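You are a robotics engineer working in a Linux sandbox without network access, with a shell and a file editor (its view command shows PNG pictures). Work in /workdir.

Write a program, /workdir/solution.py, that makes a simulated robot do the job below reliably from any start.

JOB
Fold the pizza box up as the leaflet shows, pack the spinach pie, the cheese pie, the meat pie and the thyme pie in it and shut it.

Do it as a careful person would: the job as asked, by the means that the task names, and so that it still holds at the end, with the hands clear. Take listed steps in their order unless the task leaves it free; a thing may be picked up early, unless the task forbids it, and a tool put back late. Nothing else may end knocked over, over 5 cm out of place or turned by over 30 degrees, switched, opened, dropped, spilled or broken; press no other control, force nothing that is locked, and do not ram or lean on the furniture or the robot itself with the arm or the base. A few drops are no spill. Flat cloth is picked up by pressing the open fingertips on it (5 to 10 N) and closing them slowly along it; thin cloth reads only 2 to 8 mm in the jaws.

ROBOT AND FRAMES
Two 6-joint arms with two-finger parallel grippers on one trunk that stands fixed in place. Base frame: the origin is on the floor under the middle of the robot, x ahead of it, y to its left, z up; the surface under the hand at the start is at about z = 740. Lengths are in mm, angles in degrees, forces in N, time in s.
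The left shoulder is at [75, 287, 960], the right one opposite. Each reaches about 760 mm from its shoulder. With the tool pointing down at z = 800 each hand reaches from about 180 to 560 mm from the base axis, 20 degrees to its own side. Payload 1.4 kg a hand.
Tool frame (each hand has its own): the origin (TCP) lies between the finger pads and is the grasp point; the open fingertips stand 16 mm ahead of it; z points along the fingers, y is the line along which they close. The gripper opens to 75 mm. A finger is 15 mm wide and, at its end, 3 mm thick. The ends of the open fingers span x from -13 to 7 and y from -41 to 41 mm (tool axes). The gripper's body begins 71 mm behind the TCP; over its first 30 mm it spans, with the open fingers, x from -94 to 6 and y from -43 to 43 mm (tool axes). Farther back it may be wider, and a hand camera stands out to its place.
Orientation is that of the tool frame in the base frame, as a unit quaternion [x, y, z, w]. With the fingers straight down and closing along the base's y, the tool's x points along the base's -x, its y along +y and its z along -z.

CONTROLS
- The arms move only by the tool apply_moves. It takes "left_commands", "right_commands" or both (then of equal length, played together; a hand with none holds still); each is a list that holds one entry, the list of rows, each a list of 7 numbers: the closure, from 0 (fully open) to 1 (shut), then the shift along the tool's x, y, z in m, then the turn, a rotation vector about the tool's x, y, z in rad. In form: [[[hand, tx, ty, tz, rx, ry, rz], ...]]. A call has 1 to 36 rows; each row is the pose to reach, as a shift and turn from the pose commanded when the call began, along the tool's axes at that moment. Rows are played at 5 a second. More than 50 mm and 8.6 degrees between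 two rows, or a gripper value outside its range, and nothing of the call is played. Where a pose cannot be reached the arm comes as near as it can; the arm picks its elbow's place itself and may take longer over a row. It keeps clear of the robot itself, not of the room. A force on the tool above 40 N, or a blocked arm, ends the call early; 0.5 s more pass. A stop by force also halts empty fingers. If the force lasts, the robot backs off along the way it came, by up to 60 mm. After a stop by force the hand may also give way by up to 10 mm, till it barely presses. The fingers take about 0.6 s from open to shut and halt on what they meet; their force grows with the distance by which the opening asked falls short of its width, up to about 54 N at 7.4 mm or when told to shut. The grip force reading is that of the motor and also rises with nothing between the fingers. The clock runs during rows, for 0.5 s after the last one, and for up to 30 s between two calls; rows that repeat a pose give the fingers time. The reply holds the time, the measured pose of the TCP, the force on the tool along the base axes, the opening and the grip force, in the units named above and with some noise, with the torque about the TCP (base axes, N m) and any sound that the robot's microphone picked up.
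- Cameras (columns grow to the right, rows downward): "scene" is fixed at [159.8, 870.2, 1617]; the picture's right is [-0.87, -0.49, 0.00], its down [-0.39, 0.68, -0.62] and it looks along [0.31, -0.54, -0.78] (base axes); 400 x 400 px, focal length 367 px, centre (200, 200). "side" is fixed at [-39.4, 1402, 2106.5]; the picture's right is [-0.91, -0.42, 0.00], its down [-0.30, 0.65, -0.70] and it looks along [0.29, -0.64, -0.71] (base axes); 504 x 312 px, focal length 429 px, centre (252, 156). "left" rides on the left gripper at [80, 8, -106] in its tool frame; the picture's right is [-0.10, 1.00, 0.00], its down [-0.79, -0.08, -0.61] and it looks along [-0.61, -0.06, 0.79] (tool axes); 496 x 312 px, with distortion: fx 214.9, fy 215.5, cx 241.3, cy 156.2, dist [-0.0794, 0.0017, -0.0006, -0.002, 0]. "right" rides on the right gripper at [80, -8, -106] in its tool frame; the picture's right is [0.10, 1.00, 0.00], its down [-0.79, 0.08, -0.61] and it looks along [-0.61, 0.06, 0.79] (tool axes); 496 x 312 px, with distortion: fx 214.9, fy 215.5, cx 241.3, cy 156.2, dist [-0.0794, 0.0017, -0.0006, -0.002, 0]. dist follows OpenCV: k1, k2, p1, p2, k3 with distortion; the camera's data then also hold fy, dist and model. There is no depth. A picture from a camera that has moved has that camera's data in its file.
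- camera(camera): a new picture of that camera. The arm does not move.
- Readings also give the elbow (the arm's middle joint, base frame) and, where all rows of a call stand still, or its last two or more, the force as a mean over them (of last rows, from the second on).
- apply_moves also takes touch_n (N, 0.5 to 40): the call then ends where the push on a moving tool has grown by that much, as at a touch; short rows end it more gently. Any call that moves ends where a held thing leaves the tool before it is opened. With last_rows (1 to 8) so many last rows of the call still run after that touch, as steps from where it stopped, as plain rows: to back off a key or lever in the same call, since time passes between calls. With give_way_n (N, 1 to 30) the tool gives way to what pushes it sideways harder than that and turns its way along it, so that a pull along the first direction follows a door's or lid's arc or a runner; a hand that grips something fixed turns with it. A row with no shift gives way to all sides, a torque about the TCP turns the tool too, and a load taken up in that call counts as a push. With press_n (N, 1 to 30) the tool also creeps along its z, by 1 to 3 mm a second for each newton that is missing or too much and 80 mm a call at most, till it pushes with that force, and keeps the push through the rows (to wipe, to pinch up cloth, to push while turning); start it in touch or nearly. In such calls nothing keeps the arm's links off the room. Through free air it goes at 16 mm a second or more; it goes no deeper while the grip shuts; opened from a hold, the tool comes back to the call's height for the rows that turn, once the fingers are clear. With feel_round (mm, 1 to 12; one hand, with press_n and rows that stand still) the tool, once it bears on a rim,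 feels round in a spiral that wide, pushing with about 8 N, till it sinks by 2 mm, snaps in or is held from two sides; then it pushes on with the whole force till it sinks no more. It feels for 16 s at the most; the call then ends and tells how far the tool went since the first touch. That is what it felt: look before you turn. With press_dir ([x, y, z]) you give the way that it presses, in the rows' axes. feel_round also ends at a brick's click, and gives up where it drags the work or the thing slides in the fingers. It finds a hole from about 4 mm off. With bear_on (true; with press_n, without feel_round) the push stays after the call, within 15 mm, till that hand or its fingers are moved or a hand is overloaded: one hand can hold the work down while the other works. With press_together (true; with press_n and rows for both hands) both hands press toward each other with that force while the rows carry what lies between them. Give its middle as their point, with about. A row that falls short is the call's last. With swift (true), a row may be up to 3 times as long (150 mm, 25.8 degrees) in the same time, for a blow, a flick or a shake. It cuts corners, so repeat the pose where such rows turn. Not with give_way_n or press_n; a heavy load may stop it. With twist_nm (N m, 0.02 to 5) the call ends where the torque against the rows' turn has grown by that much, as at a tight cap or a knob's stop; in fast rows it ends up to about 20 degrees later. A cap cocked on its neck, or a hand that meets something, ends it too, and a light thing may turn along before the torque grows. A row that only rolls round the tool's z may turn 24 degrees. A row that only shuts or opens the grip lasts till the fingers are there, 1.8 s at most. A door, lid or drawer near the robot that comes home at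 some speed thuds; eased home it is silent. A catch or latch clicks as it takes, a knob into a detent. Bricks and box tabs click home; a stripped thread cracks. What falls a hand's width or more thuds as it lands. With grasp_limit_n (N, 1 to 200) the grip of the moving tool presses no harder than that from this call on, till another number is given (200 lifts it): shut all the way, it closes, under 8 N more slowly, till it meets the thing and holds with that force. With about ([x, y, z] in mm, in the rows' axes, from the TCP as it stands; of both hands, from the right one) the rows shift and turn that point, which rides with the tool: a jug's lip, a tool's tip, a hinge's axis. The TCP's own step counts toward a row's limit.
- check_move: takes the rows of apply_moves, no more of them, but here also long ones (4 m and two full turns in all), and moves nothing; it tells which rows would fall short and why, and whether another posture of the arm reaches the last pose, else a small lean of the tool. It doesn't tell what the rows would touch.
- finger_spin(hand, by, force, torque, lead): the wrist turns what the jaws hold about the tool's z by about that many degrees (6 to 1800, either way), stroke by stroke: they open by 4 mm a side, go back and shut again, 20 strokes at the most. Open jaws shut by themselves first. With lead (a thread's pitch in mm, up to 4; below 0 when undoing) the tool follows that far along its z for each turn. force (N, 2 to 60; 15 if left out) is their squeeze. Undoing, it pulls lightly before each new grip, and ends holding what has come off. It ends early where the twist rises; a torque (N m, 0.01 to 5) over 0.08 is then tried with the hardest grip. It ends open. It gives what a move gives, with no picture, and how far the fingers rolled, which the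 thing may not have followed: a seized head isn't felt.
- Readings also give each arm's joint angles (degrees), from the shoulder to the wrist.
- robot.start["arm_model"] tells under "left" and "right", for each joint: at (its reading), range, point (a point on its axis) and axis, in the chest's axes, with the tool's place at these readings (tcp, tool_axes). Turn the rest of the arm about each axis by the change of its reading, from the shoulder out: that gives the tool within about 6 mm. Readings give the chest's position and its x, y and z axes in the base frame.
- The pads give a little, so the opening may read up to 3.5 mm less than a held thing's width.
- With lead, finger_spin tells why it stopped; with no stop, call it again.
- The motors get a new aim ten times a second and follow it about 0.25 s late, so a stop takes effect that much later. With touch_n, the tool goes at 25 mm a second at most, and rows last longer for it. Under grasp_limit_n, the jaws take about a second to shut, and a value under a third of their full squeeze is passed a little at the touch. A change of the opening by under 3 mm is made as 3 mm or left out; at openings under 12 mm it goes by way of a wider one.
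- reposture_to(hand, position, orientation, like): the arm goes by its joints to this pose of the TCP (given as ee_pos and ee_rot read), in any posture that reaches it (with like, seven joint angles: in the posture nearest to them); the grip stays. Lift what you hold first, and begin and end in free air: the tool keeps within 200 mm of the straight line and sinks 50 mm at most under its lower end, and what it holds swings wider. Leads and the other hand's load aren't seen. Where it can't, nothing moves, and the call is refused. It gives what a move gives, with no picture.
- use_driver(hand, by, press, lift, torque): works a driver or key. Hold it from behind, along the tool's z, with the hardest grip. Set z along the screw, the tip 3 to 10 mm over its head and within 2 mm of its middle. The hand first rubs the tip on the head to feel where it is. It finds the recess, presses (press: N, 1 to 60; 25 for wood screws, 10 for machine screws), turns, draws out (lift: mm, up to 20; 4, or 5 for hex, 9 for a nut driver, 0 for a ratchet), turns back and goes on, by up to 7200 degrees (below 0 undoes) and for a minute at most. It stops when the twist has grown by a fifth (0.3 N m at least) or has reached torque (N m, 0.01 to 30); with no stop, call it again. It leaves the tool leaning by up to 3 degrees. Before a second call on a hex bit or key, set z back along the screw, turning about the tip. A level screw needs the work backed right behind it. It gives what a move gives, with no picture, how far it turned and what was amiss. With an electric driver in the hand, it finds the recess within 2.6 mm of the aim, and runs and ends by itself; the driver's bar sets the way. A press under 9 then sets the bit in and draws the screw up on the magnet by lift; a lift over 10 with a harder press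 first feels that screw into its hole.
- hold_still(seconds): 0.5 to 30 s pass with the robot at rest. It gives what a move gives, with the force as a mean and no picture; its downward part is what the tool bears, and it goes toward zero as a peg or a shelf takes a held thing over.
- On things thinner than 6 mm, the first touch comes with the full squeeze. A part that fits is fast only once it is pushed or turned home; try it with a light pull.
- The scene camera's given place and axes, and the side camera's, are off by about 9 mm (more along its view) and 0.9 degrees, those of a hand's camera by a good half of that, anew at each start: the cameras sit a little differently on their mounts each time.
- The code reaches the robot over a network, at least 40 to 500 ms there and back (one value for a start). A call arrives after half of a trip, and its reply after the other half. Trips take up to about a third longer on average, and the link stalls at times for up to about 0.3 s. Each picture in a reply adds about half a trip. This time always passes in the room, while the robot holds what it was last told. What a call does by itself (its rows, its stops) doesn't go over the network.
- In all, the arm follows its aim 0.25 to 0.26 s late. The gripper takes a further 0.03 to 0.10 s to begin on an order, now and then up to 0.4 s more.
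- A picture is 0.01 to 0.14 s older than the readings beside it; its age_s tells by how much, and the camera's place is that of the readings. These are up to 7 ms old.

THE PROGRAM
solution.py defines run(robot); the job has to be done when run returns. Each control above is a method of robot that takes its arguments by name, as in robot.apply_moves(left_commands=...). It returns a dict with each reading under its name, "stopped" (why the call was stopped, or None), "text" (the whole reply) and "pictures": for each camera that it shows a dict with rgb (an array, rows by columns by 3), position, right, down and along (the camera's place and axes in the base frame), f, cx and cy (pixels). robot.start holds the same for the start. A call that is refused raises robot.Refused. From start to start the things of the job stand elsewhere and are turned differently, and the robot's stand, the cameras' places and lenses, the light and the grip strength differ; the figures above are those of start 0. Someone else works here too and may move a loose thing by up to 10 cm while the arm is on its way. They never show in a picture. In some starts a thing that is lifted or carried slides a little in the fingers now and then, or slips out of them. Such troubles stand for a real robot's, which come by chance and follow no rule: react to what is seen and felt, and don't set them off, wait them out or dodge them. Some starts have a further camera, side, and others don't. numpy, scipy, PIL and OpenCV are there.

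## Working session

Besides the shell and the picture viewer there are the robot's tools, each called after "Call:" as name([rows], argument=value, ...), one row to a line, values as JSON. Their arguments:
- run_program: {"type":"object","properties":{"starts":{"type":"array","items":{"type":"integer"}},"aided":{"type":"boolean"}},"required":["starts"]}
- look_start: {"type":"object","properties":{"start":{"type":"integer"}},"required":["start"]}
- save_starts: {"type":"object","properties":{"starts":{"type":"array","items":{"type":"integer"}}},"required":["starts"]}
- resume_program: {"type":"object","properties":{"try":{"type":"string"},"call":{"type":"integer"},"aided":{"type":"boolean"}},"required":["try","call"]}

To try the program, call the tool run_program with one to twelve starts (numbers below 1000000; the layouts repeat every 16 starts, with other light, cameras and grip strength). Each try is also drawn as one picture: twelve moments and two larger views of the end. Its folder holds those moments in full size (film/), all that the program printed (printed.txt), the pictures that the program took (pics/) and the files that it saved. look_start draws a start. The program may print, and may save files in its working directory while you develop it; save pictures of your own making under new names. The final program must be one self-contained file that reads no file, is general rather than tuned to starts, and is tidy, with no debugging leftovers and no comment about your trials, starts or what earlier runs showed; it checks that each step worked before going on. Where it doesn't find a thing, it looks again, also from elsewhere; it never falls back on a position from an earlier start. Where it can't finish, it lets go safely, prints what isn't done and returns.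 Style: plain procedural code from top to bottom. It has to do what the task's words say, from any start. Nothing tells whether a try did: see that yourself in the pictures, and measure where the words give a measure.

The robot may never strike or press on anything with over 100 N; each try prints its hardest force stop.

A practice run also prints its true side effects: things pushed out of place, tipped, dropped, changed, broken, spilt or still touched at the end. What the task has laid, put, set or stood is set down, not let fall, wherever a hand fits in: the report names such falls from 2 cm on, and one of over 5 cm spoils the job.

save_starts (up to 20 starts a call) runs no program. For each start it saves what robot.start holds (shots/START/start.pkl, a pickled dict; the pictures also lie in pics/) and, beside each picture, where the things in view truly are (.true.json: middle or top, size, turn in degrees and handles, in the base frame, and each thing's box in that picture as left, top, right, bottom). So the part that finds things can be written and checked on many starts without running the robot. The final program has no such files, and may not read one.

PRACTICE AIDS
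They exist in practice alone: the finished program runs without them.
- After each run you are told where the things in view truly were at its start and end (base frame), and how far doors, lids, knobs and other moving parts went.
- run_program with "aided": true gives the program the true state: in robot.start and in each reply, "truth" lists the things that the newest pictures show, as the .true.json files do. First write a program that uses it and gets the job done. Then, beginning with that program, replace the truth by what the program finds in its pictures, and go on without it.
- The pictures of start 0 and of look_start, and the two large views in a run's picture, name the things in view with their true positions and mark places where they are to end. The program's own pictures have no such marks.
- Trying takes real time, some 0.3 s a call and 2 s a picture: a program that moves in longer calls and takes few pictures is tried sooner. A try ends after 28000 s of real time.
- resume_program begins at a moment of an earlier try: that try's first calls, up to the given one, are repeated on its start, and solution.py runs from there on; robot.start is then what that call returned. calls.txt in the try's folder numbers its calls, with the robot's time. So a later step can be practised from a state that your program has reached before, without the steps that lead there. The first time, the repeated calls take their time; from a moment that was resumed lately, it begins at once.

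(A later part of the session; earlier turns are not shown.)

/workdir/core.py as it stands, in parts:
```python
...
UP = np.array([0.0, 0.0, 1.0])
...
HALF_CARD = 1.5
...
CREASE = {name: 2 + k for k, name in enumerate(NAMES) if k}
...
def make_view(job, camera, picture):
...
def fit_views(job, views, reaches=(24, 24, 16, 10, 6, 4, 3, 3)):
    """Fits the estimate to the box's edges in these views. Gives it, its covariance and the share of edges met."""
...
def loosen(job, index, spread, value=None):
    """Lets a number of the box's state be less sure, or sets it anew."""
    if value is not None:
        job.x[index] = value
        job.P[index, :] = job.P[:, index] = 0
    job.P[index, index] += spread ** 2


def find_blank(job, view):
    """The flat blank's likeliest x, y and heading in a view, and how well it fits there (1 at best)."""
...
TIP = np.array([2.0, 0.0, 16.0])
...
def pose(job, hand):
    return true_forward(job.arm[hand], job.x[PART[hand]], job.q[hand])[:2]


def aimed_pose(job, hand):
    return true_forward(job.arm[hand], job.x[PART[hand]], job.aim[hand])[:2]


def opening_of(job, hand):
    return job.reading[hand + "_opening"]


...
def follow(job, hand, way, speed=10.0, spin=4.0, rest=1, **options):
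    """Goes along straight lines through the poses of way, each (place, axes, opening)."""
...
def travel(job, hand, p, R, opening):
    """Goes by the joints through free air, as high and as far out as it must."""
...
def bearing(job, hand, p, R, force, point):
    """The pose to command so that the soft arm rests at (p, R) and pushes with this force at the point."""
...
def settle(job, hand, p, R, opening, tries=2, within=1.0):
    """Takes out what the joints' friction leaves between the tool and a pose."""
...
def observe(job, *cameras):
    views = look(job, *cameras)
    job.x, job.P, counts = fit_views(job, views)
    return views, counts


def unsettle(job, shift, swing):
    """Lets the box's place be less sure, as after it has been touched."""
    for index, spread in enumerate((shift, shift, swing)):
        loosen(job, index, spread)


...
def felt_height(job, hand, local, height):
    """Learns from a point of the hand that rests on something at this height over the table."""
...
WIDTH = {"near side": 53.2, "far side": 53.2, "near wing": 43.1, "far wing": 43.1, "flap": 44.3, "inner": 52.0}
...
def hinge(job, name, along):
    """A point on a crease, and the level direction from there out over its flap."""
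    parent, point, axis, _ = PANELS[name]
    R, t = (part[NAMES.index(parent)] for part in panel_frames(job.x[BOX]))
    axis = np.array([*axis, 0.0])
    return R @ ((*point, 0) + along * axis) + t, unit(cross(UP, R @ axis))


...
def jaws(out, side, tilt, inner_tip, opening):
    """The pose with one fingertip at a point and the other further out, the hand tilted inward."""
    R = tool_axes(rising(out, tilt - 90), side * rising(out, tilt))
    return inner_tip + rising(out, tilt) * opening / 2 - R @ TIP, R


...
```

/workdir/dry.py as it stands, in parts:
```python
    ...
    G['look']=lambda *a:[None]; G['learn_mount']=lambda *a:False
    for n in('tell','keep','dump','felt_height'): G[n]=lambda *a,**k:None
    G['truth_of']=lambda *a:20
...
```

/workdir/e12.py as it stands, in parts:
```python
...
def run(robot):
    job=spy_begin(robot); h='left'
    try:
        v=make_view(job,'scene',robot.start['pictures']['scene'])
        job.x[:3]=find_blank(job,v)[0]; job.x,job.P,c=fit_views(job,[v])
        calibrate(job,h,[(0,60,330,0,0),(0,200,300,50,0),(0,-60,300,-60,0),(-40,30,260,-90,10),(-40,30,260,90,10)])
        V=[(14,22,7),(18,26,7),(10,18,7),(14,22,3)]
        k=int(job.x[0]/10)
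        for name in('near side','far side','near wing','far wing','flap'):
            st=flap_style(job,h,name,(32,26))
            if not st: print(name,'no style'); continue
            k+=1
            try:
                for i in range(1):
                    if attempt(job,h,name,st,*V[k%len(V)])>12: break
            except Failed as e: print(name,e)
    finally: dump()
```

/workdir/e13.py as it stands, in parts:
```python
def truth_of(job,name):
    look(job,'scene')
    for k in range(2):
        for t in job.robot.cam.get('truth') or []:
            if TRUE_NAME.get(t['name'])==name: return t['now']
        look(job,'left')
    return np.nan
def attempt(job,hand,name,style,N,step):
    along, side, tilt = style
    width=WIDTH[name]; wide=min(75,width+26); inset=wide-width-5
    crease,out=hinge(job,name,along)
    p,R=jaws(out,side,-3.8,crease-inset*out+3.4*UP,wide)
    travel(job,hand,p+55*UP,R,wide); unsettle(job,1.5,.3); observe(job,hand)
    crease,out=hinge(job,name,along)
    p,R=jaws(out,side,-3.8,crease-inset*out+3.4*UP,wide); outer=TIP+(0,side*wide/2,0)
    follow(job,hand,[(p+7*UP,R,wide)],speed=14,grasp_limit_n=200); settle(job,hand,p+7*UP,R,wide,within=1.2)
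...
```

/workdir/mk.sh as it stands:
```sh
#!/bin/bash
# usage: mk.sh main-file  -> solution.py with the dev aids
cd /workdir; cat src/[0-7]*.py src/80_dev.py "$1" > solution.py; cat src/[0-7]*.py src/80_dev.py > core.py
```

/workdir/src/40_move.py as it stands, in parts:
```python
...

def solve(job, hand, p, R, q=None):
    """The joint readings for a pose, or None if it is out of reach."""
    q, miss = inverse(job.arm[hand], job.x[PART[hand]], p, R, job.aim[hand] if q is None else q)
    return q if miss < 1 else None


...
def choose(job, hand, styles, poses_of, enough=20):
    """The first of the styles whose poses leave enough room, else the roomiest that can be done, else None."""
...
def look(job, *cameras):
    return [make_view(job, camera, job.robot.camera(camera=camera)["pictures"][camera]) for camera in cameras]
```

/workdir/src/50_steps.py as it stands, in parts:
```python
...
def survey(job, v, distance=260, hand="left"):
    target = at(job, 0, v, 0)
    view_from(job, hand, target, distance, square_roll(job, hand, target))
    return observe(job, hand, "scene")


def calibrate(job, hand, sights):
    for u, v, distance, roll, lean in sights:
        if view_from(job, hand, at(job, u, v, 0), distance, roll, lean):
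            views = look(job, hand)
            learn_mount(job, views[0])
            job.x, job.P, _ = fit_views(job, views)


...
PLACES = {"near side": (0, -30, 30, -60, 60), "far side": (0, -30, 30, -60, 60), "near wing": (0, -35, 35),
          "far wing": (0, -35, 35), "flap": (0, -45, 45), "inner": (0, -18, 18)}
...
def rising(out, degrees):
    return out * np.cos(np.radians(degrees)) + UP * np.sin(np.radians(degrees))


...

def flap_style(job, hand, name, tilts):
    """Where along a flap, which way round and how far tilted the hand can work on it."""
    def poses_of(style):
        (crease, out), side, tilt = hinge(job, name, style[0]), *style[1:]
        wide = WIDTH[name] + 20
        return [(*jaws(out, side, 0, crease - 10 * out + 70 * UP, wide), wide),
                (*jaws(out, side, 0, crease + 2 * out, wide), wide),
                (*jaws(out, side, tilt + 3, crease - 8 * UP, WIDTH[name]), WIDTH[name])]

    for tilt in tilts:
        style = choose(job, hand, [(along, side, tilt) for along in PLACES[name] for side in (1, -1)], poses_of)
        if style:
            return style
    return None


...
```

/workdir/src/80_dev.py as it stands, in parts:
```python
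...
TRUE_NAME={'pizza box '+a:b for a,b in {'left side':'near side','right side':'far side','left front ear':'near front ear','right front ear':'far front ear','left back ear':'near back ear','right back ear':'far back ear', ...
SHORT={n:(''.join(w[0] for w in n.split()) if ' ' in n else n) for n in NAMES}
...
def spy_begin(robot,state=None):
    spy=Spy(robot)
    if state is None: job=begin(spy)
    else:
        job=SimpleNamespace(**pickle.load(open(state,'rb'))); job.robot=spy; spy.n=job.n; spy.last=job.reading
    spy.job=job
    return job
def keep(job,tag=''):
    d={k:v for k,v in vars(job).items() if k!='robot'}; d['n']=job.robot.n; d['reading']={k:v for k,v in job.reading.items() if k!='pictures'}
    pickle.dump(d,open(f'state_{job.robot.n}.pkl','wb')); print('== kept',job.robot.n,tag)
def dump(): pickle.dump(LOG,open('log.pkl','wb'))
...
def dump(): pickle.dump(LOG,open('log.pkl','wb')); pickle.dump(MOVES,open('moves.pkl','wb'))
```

```bash
cd /workdir
python3 - <<'EOF'
s=open('e12.py').read()
a=s.index('def attempt'); b=s.index('def run')
s=s[:a]+'''def attempt(job,hand,name,style,S,N,slant):
    along, side, tilt = style
    width=WIDTH[name]; wide=75; inset=wide-width-4.5; bias=-2.4
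    crease,out=hinge(job,name,along)
    p,R=jaws(out,side,bias,crease-inset*out+HALF_CARD*UP,wide)
    travel(job,hand,p+55*UP,R,wide); unsettle(job,1.5,.3); observe(job,hand)
    crease,out=hinge(job,name,along); corner=crease-inset*out+HALF_CARD*UP
    p,R=jaws(out,side,bias,corner,wide)
    follow(job,hand,[(p+6*UP,R,wide)],speed=14); settle(job,hand,p+6*UP,R,wide,within=1.2)
    aim,axes=aimed_pose(job,hand)
    follow(job,hand,[(aim-11*UP,axes,wide)],speed=6)
    a=pose(job,hand); u0=(a[0]+a[1]@TIP-crease)@out+wide/2-width
    felt_height(job,hand,TIP,1.2)
    def at_(angle,gap,N,slant,share):
        return bearing(job,hand,*jaws(out,side,angle,corner,gap),-N*(UP+slant*out),corner+share*gap*out)
    line=[]
    def show(tag=''):
        o3,g3=opening_of(job,hand),job.reading[hand+'_grip_force']
        a=pose(job,hand); t3=np.degrees(np.arcsin(a[1][2,1]*side)); u3=(a[0]+a[1]@(TIP-(0,side*o3/2,0))-crease)@out
        up=truth_of(job,name)
        line.append(f'{t3:.1f}/{up:.0f}/{u3:.0f}/{o3-width:.0f}/{g3:.0f}/{job.reading[hand+"_wrist_force"][2]:.0f}')
    follow(job,hand,[(*at_(bias,wide,12,.35,.45),wide)],speed=14,rest=0)
    follow(job,hand,[(*at_(bias,wide-5,12,.35,.45),wide-13)],rest=4,grasp_limit_n=8); show()
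    gap=opening_of(job,hand); corner=crease-(gap-width)*out+HALF_CARD*UP
    follow(job,hand,[(*at_(bias,gap,N,slant,.1),wide-13)],speed=14,rest=0)
    follow(job,hand,[(*at_(bias,gap,N,slant,.1),0)],rest=2,grasp_limit_n=S); show()
    for angles in (np.linspace(0,12,5),np.linspace(15,tilt,6)):
        st=follow(job,hand,[(*at_(angle,gap,N,slant,0),0) for angle in angles],speed=30,spin=6,rest=0 if angles[0]==0 else 10); show()
        if st or opening_of(job,hand)<25: break
    last=angles[-1]
    follow(job,hand,[(*at_(last,gap,2,0,0),0),(*at_(last,wide,2,0,0),wide)],speed=20,spin=6,rest=1)
    follow(job,hand,[(*jaws(out,side,0,corner+60*UP,wide),wide)],speed=14,spin=7)
    rest=truth_of(job,name)
    print(f'{name} S{S} N{N} sl{slant} u0 {u0:.1f}:',' '.join(line),f'rest {rest:.0f}')
    loosen(job,CREASE[name],3,rest if np.isfinite(rest) else 5); unsettle(job,4,1.2)
    return rest
'''+s[b:]
s=s.replace("V=[(14,22,7),(18,26,7),(10,18,7),(14,22,3)]","V=[(20,26,.15),(20,22,.3),(24,26,.3)]").replace("(32,26)","(30,24)")
open('e13.py','w').write(s)
EOF
./mk.sh e13.py;  python3 dry.py 10 7 15
```

```text
10 dry ok, seconds 106.4 cpu 1
7 dry ok, seconds 106.6 cpu 1
15 dry ok, seconds 101.2 cpu 1
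```

Call:
run_program(starts=[10,15], aided=true)

```text
start 10: the program ran to its end; ended at 199 s after 181 calls; force stops 0; side effects: none; picture: runs/025_start10/film.png
truly, at the start (base frame, mm): pizza box middle [417.0, 198.0, 741.0], turned 7.0 degrees; spinach pie middle [574.0, -129.0, 754.0], turned -25.0 degrees; pizza box inside top [416.0, 199.0, 743.0], turned 7.0 degrees; cheese pie middle [683.0, -93.0, 753.0], turned 147.0 degrees; meat pie middle [640.0, -171.0, 753.0], turned -34.0 degrees; thyme pie middle [615.0, -55.0, 753.0], turned -21.0 degrees; pizza box left side middle [294.0, 183.0, 741.0], turned to 0.0 degrees (shut 90.0, open 0.0); pizza box left front ear middle [310.0, 56.0, 741.0], turned to -0.0 degrees (shut 90.0, open 0.0); pizza box front wall middle [432.0, 70.0, 741.0], turned to -0.0 degrees (shut 90.0, open 0.0); pizza box wall top middle [436.0, 41.0, 741.0], turned to -0.0 degrees (shut 90.0, open 0.0); pizza box left back ear middle [279.0, 309.0, 741.0], turned to 0.0 degrees (shut 90.0, open 0.0); pizza box back wall middle [401.0, 325.0, 741.0], turned to -0.0 degrees (shut 90.0, open 0.0); pizza box inner wall middle [439.0, 12.0, 741.0], turned to 0.0 degrees (shut 90.0, open 0.0); pizza box right side middle [539.0, 213.0, 741.0], turned to 0.0 degrees (shut 90.0, open 0.0); red tin middle [460.0, -680.0, 760.0], turned -96.0 degrees; pizza box right front ear middle [554.0, 86.0, 741.0], turned to -0.0 degrees (shut 90.0, open 0.0)
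truly, at the end (base frame, mm): pizza box middle [415.0, 186.0, 742.0], turned 5.0 degrees; spinach pie middle [574.0, -129.0, 754.0], turned -25.0 degrees; pizza box inside top [415.0, 187.0, 743.0], turned 5.0 degrees; cheese pie middle [683.0, -93.0, 753.0], turned 147.0 degrees; meat pie middle [640.0, -171.0, 753.0], turned -34.0 degrees; thyme pie middle [615.0, -55.0, 753.0], turned -21.0 degrees; pizza box lid flap middle [382.0, 553.0, 747.0], turned to 15.3 degrees (shut 90.0, open 0.0); pizza box lid middle [392.0, 436.0, 741.0], turned to 0.0 degrees (shut 90.0, open 0.0); pizza box right lid wing middle [505.0, 450.0, 744.0], turned to 5.5 degrees (shut 90.0, open 0.0); pizza box left lid wing middle [279.0, 429.0, 742.0], turned to 0.2 degrees (shut 90.0, open 0.0); pizza box back wall middle [403.0, 313.0, 741.0], turned to -0.0 degrees (shut 90.0, open 0.0); pizza box right back ear middle [525.0, 324.0, 747.0], turned to 0.0 degrees (shut 90.0, open 0.0); red tin middle [460.0, -680.0, 760.0], turned -96.0 degrees; pizza box left back ear middle [281.0, 302.0, 743.0], turned to 0.0 degrees (shut 90.0, open 0.0); green tin middle [350.0, -850.0, 760.0], turned -87.0 degrees; pizza box right side middle [537.0, 197.0, 747.0], turned to 11.1 degrees (shut 90.0, open 0.0)
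truly, parts that move: pizza box left side turns from 90 (shut) to 0 (open) degrees: 0 at the start, 0 to 16.9 on the way, 3.2 at the end; pizza box left front ear turns from 90 (shut) to 0 (open) degrees: -0 at the start, -0 to -0 on the way, 0 at the end; pizza box front wall turns from 90 (shut) to 0 (open) degrees: -0 at the start, -0 to 0.2 on the way, 0.2 at the end; pizza box wall top turns from 90 (shut) to 0 (open) degrees: -0 at the start, -0.1 to -0 on the way, -0.1 at the end; pizza box left back ear turns from 90 (shut) to 0 (open) degrees: 0 at the start, 0 to 0.1 on the way, 0 at the end; pizza box back wall turns from 90 (shut) to 0 (open) degrees: -0 at the start, -0.1 to 0.1 on the way, -0 at the end; pizza box inner wall turns from 90 (shut) to 0 (open) degrees: 0 at the start, 0 to 0 on the way, -0 at the end; pizza box right side turns from 90 (shut) to 0 (open) degrees: 0 at the start, 0 to 18.3 on the way, 11.1 at the end
near side S20 N26 sl0.15 u0 4.1: -2.0/0/-13/11/8/8 -1.7/0/-11/10/17/22 11.8/17/-10/7/9/21 27.6/3/3/-53/0/13 rest 3
far side S20 N22 sl0.3 u0 5.5: -2.6/0/-18/15/5/13 -3.1/0/-18/12/16/22 10.7/18/-19/11/17/23 28.2/11/-6/-38/0/20 rest 11
near wing S24 N26 sl0.3 u0 2.8: -1.8/1/-22/21/5/7 -1.0/2/-12/12/21/22 10.9/0/-12/-17/0/17 25.7/0/-13/-43/44/12 rest 0
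far wing S20 N26 sl0.15 u0 7.1: -2.5/0/-28/24/9/10 -2.9/0/-29/23/16/24 10.3/22/-33/22/17/26 24.7/6/-30/-43/0/28 rest 6
flap S20 N22 sl0.3 u0 5.2: -2.6/0/-24/21/6/10 -2.6/0/-23/20/17/20 9.9/19/-25/18/16/21 29.5/34/-10/-3/16/18 rest 15

start 15: the program ran to its end; ended at 180 s after 175 calls; force stops 0; side effects: none; picture: runs/025_start15/film.png
truly, at the start (base frame, mm): pizza box middle [445.0, 303.0, 741.0], turned 9.0 degrees; spinach pie middle [423.0, -107.0, 754.0], turned -16.0 degrees; pizza box inside top [444.0, 304.0, 743.0], turned 9.0 degrees; cheese pie middle [525.0, -54.0, 753.0], turned 156.0 degrees; meat pie middle [495.0, -139.0, 753.0], turned -25.0 degrees; thyme pie middle [452.0, -28.0, 753.0], turned -12.0 degrees; pizza box left side middle [323.0, 283.0, 741.0], turned to 0.0 degrees (shut 90.0, open 0.0); pizza box left front ear middle [344.0, 157.0, 741.0], turned to -0.0 degrees (shut 90.0, open 0.0); pizza box front wall middle [465.0, 176.0, 741.0], turned to -0.0 degrees (shut 90.0, open 0.0); pizza box left back ear middle [303.0, 409.0, 741.0], turned to 0.0 degrees (shut 90.0, open 0.0); pizza box wall top middle [470.0, 146.0, 741.0], turned to -0.0 degrees (shut 90.0, open 0.0); pizza box inner wall middle [475.0, 117.0, 741.0], turned to 0.0 degrees (shut 90.0, open 0.0); pizza box back wall middle [424.0, 429.0, 741.0], turned to -0.0 degrees (shut 90.0, open 0.0); pizza box right side middle [566.0, 322.0, 741.0], turned to 0.0 degrees (shut 90.0, open 0.0); pizza box right front ear middle [587.0, 196.0, 741.0], turned to -0.0 degrees (shut 90.0, open 0.0); pizza box left lid wing middle [292.0, 536.0, 741.0], turned to 0.0 degrees (shut 90.0, open 0.0)
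truly, at the end (base frame, mm): pizza box middle [448.0, 292.0, 742.0], turned 9.0 degrees; spinach pie middle [423.0, -107.0, 754.0], turned -16.0 degrees; pizza box inside top [448.0, 294.0, 743.0], turned 9.0 degrees; cheese pie middle [525.0, -54.0, 753.0], turned 156.0 degrees; meat pie middle [495.0, -139.0, 753.0], turned -25.0 degrees; thyme pie middle [452.0, -28.0, 753.0], turned -12.0 degrees; pizza box lid flap middle [394.0, 657.0, 748.0], turned to 17.6 degrees (shut 90.0, open 0.0); pizza box lid middle [411.0, 541.0, 741.0], turned to 0.0 degrees (shut 90.0, open 0.0); pizza box left lid wing middle [299.0, 528.0, 743.0], turned to 4.7 degrees (shut 90.0, open 0.0); pizza box right lid wing middle [521.0, 561.0, 748.0], turned to 17.7 degrees (shut 90.0, open 0.0); pizza box back wall middle [429.0, 419.0, 741.0], turned to -0.0 degrees (shut 90.0, open 0.0); pizza box left back ear middle [308.0, 400.0, 746.0], turned to -0.0 degrees (shut 90.0, open 0.0); pizza box right back ear middle [551.0, 437.0, 746.0], turned to 0.0 degrees (shut 90.0, open 0.0); pizza box left side middle [327.0, 274.0, 746.0], turned to 9.3 degrees (shut 90.0, open 0.0); red tin middle [510.0, -680.0, 760.0], turned -96.0 degrees; pizza box right side middle [570.0, 311.0, 746.0], turned to 9.8 degrees (shut 90.0, open 0.0)
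truly, parts that move: pizza box left side turns from 90 (shut) to 0 (open) degrees: 0 at the start, 0 to 18.7 on the way, 9.3 at the end; pizza box left front ear turns from 90 (shut) to 0 (open) degrees: -0 at the start, -0 to -0 on the way, -0 at the end; pizza box front wall turns from 90 (shut) to 0 (open) degrees: -0 at the start, -0 to 0.2 on the way, 0.2 at the end; pizza box left back ear turns from 90 (shut) to 0 (open) degrees: 0 at the start, 0 to 0.1 on the way, -0 at the end; pizza box wall top turns from 90 (shut) to 0 (open) degrees: -0 at the start, -0 to -0 on the way, -0 at the end; pizza box inner wall turns from 90 (shut) to 0 (open) degrees: 0 at the start, 0 to 0 on the way, -0 at the end; pizza box back wall turns from 90 (shut) to 0 (open) degrees: -0 at the start, -0.1 to 0.1 on the way, -0 at the end; pizza box right side turns from 90 (shut) to 0 (open) degrees: 0 at the start, 0 to 17.8 on the way, 9.8 at the end
near side S20 N26 sl0.15 u0 5.3: -1.7/0/-14/14/9/10 -1.6/0/-11/13/16/22 12.3/18/-13/12/16/20 27.6/9/-1/-43/0/13 rest 9
far side S20 N22 sl0.3 u0 8.3: -2.8/0/-18/14/5/12 -3.7/0/-18/10/16/20 10.3/18/-19/9/16/22 25.8/10/-13/-50/0/23 rest 10
near wing S24 N26 sl0.3 u0 4.3: -2.1/0/-26/25/5/8 -1.9/0/-24/23/20/20 12.2/8/-20/14/4/16 25.0/5/-18/-43/6/11 rest 5
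far wing S20 N26 sl0.15 u0 7.1: -2.5/0/-27/24/7/10 -3.0/0/-27/23/16/24 10.9/22/-30/21/16/24 25.7/18/-22/-43/42/24 rest 18
flap S20 N22 sl0.3 u0 5.5: -2.4/0/-23/21/8/12 -2.4/0/-23/20/17/20 10.0/20/-25/19/16/20 29.9/35/-7/-3/15/16 rest 18
```

```bash
cd /workdir
python3 - <<'EOF'
s=open('src/50_steps.py').read()
a=s.index('def flap_style(')
s=s[:a]+'''def flap_site(job, hand, name, inset, gap, tilts):
    """Where along a flap, which way round and how far tilted the hand can work on it, or None."""
    def poses_of(style):
        (crease, out), side, tilt = hinge(job, name, style[0]), *style[1:]
        tip = crease - inset * out
        return [(*jaws(out, side, 0, tip + 70 * UP, 75), 75), (*jaws(out, side, -3, tip, 75), 75),
                (*jaws(out, side, tilt + 3, tip - 6 * UP, gap), gap)]

    for tilt in tilts:
        style = choose(job, hand, [(along, side, tilt) for along in PLACES[name] for side in (1, -1)], poses_of)
        if style:
            return SimpleNamespace(hand=hand, name=name, along=style[0], side=style[1], tilt=tilt, extra=0.0)
    return None


def straddle(job, site, spare, wide):
    """Sets one fingertip a little beyond a flap's edge and the other on the card inside its crease."""
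    hand, name = site.hand, site.name
    for above in (True, False):
        site.crease, site.out = hinge(job, name, site.along)
        angle = np.radians(job.x[CREASE[name]])
        site.reach = WIDTH[name] * np.cos(angle) + HALF_CARD * np.sin(angle)
        site.tip = site.crease + (site.reach + spare - wide) * site.out + HALF_CARD * UP
        p, R = jaws(site.out, site.side, LEVEL_TILT, site.tip, wide)
        if above:
            travel(job, hand, p + (WIDTH[name] * np.sin(angle) + 45) * UP, R, wide)
            unsettle(job, 1.5, 0.3)
            observe(job, hand)
    follow(job, hand, [(p + 6 * UP, R, wide)], speed=12, grasp_limit_n=200)
    settle(job, hand, p + 6 * UP, R, wide, within=1.2)
    aim, axes = aimed_pose(job, hand)
    follow(job, hand, [(aim - 11 * UP, axes, wide)], speed=6)
    felt_height(job, hand, TIP, 1.2)


def pinned(job, site, tilt, gap, newtons, slant, share=0.0):
    """The pose to command for the inner fingertip to pin the card down, pushing inward by a share of that."""
    force = -newtons * ((1 + site.extra) * UP + slant * site.out)
    return bearing(job, site.hand, *jaws(site.out, site.side, tilt, site.tip, gap), force, site.tip + share * gap * site.out)


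def pin(job, site, tilt, gap, newtons, slant, share, opening):
    """Pins the card down, and makes up for what the push then lacks."""
    follow(job, site.hand, [(*pinned(job, site, tilt, gap, newtons, slant, share), opening)], speed=14, rest=2)
    site.extra = float(np.clip(site.extra + 1 - (force_on(job, site.hand)[2] + 1.5) / newtons, -0.2, 0.3))


def leave(job, site, tilt, gap):
    """Eases off a flap, lets it spring back and rises."""
    hand, out, side = site.hand, site.out, site.side
    follow(job, hand, [(*pinned(job, site, tilt, 75, 6, 0), 75)], speed=14, rest=2)
    follow(job, hand, [(*jaws(out, side, tilt, site.tip + 5 * UP, 75), 75)], speed=20, spin=6, rest=0)


def pinch_flap(job, site, inset):
    """Pinches a low flap's edge against a fingertip that pins the card, and tilts it up. Tells if it held."""
    hand, start = site.hand, job.x[CREASE[site.name]]
    wide = min(75, WIDTH[site.name] + inset + 10)
    straddle(job, site, 4.5, wide)
    gap = min(wide - 8, site.reach + inset)
    follow(job, hand, [(*pinned(job, site, LEVEL_TILT, wide, 11, 0.33, 0.45), wide)], speed=14, rest=0)
    site.tip = site.crease + (site.reach - gap) * site.out + HALF_CARD * UP
    follow(job, hand, [(*pinned(job, site, LEVEL_TILT, gap, 11, 0.33, 0.45), gap - 1)], rest=4)
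    pin(job, site, LEVEL_TILT, gap, 25, 0.2, 0.1, gap - 1)
    follow(job, hand, [(*pinned(job, site, LEVEL_TILT, gap, 25, 0.2, 0.1), 0)], rest=3, grasp_limit_n=20)
    way = [(*pinned(job, site, tilt, gap, np.interp(tilt, (22, 45), (25, 16)), np.interp(tilt, (18, 45), (0.2, -0.3)), -0.2), 0)
           for tilt in np.linspace(0, site.tilt, int(site.tilt / 2.5))]
    stopped = follow(job, hand, way, speed=30, spin=6, rest=15)
    held = not stopped and opening_of(job, hand) > WIDTH[site.name] - 16
    DEBUG(job, site, 'pinch')
    leave(job, site, site.tilt, gap)
    follow(job, hand, [(*jaws(site.out, site.side, 0, site.tip + 65 * UP, 75), 75)], speed=14, spin=6)
    loosen(job, CREASE[site.name], 6, max(start, 0.65 * (site.tilt + start + inset / 2 - 12) if held else 8))
    unsettle(job, 4, 1.2)
    return held


def fork_pose(site, depth, angle, tilt):
    """The pose whose outer pad has a flap's edge that deep, while the inner fingertip rides on its face."""
    out, width, slant = site.out, WIDTH[site.name], np.radians(angle - tilt)
    gap = min(width * np.cos(slant), depth / np.tan(slant)) + 3 * np.sin(slant)
    edge = site.crease + width * rising(out, angle) + HALF_CARD * np.sin(slant) * rising(out, tilt)
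    return jaws(out, site.side, tilt, edge + depth * rising(out, tilt - 90) - gap * rising(out, tilt), gap)


def stand_flap(job, site):
    """Shuts the jaws on a flap that is part way up, which stands it between them, and tilts it inward."""
    hand, start = site.hand, job.x[CREASE[site.name]]
    straddle(job, site, 7, min(75, WIDTH[site.name] * np.cos(np.radians(start)) + 18))
    start = job.x[CREASE[site.name]]
    depth = WIDTH[site.name] * np.sin(np.radians(start)) - HALF_CARD
    way = [(*fork_pose(site, depth, angle, 0), 0) for angle in np.linspace(start, 90, 20)]
    follow(job, hand, way[:1], rest=4, grasp_limit_n=22)
    follow(job, hand, way[1:], rest=2)
    way = [fork_pose(site, depth, 90 + tilt, tilt) for tilt in np.linspace(0, site.tilt, 10)]
    follow(job, hand, [(p - 3 * UP, R, 0) for p, R in way], rest=15, grasp_limit_n=45)
    held = opening_of(job, hand)
    DEBUG(job, site, 'stand')
    follow(job, hand, [(*way[4], 0), (*way[0], 0), (*way[0], 55)], rest=2)
    follow(job, hand, [(way[0][0] + 45 * UP, way[0][1], 55)], speed=14)
    loosen(job, CREASE[site.name], 8, 0.65 * (77 + site.tilt))
    unsettle(job, 6, 2)
    return held


def crease_flap(job, site, angle):
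    """Pins the card well inside a standing flap and bends the flap over by closing the jaws, till it keeps its angle."""
    hand = site.hand
    straddle(job, site, max(4, 75 - CREASE_INSET - WIDTH[site.name] * np.cos(np.radians(job.x[CREASE[site.name]]))), 75)
    pin(job, site, 0, 75, 22, 0.2, 0, 75)
    inset, tilt, bend = (site.crease - site.tip) @ site.out, np.radians(site.tilt), np.radians(angle)
    last = (inset * np.sin(bend) + HALF_CARD * (1 + np.cos(bend))) / np.sin(bend - tilt)
    way = [(*pinned(job, site, tilt, 75, 22, 0.2), 75) for tilt in np.linspace(0, site.tilt, 9)]
    way += [(*pinned(job, site, site.tilt, gap, 22, 0.2, np.interp(gap, (last, 70), (0.4, 0))), gap - 1.5)
            for gap in np.arange(last, 75, 3.2)[::-1]]
    follow(job, hand, way, speed=30, spin=6, rest=25)
    DEBUG(job, site, 'crease %.0f last %.1f inset %.0f' % (angle, last, inset))
    leave(job, site, site.tilt, last)
    site.tip = site.tip + 18 * site.out
    follow(job, hand, [(*jaws(site.out, site.side, 0, site.tip + 8 * UP, 75), 75),
                       (*jaws(site.out, site.side, 0, site.tip + 75 * UP, 75), 75)], speed=14, spin=6)
    loosen(job, CREASE[site.name], 8, 0.65 * (angle - 10))
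    unsettle(job, 4, 1.2)


LEVEL_TILT, CREASE_INSET = -2.4, 52
'''
open('src/50_steps.py','w').write(s)
s=open('src/40_move.py').read()
s=s.replace('''def solve(job''','''def force_on(job, hand):
    return np.array(job.reading.get(hand + "_mean force", job.reading[hand + "_wrist_force"]))


def solve(job''',1)
open('src/40_move.py','w').write(s)
EOF
cat >> src/80_dev.py <<'EOF'
def truth_of(job,name):
    for cam in('scene','left','right'):
        look(job,cam)
        for t in job.robot.cam.get('truth') or []:
            if TRUE_NAME.get(t['name'])==name: return t['now']
    return np.nan
def DEBUG(job,site,tag):
    h=site.hand; o=opening_of(job,h); p,R=pose(job,h)
    ui=(p+R@(TIP-(0,site.side*o/2,0))-site.crease)@site.out
    print(f"  #{job.robot.n} {SHORT[site.name]} {tag} tilt {np.degrees(np.arcsin(R[2,1]*site.side)):.0f}/{site.tilt} ui {ui:.0f} op {o:.1f}/{job.reading[h+'_grip_force']:.0f} F {force_on(job,h)@site.out:.0f},{force_on(job,h)[2]:.0f} x{site.extra:.2f} true {truth_of(job,site.name):.0f}",end='')
EOF
cat > e14.py <<'EOF'
def after(job,name):
    survey(job,0 if 'side' in name else 270); print(f' -> est {job.x[CREASE[name]]:.0f} true {truth_of(job,name):.0f}')
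def run(robot):
    job=spy_begin(robot); h='left'
    try:
        v=make_view(job,'scene',robot.start['pictures']['scene'])
        job.x[:3]=find_blank(job,v)[0]; job.x,job.P,c=fit_views(job,[v])
        calibrate(job,h,[(0,60,330,0,0),(0,200,300,50,0),(0,-60,300,-60,0),(-40,30,260,-90,10),(-40,30,260,90,10)])
        for k,name in enumerate(('near side','far side','near wing','far wing','flap')):
          try:
            for i in range(7):
                a=job.x[CREASE[name]]; w=WIDTH[name]
                if a<3 and (i>0 or (k+int(job.x[0]/10))%2):
                    site=flap_site(job,h,name,20,70,(17,)); step=lambda:pinch_flap(job,site,24)
                elif a<19: site=flap_site(job,h,name,2,w,(45,38,30)); step=lambda:pinch_flap(job,site,2)
                elif a<55: site=flap_site(job,h,name,12,20,(30,24)); step=lambda:stand_flap(job,site)
                elif a<85: site=flap_site(job,h,name,52,30,(32,26)); step=lambda:crease_flap(job,site,150)
                else: break
                if not site: print(name,'no site',a); break
                step(); after(job,name)
          except Failed as e: print(name,e)
          keep(job)
    finally: dump()
EOF
./mk.sh e14.py; sed -i "s/for n in('tell','keep',/for n in('DEBUG','tell','keep',/" dry.py;  python3 dry.py 10 15 -v | grep -v "^ ->"
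```

```text
10 dry ok, seconds 975.2 cpu 6

15 dry ok, seconds 970.4 cpu 9
```

```bash
cd /workdir; ls; wc -l src/*.py e14.py
```

```text
boxm.py
core.py
dry.py
e1.py
e10.py
e11.py
e12.py
e13.py
e14.py
e2.py
e3.py
e4.py
e5.py
e6.py
e7.py
e8.py
e9.py
ecommon.py
empty.py
h0.py
h1.py
kin.py
lib0.py
m.py
mk.sh
mv.py
pics
res5.pkl
runs
shots
solution.py
src
start0
t.py
v
   54 src/00_head.py
   74 src/10_arm.py
   98 src/20_box.py
  258 src/30_see.py
  231 src/40_move.py
  221 src/50_steps.py
   63 src/80_dev.py
   23 e14.py
 1022 total
```

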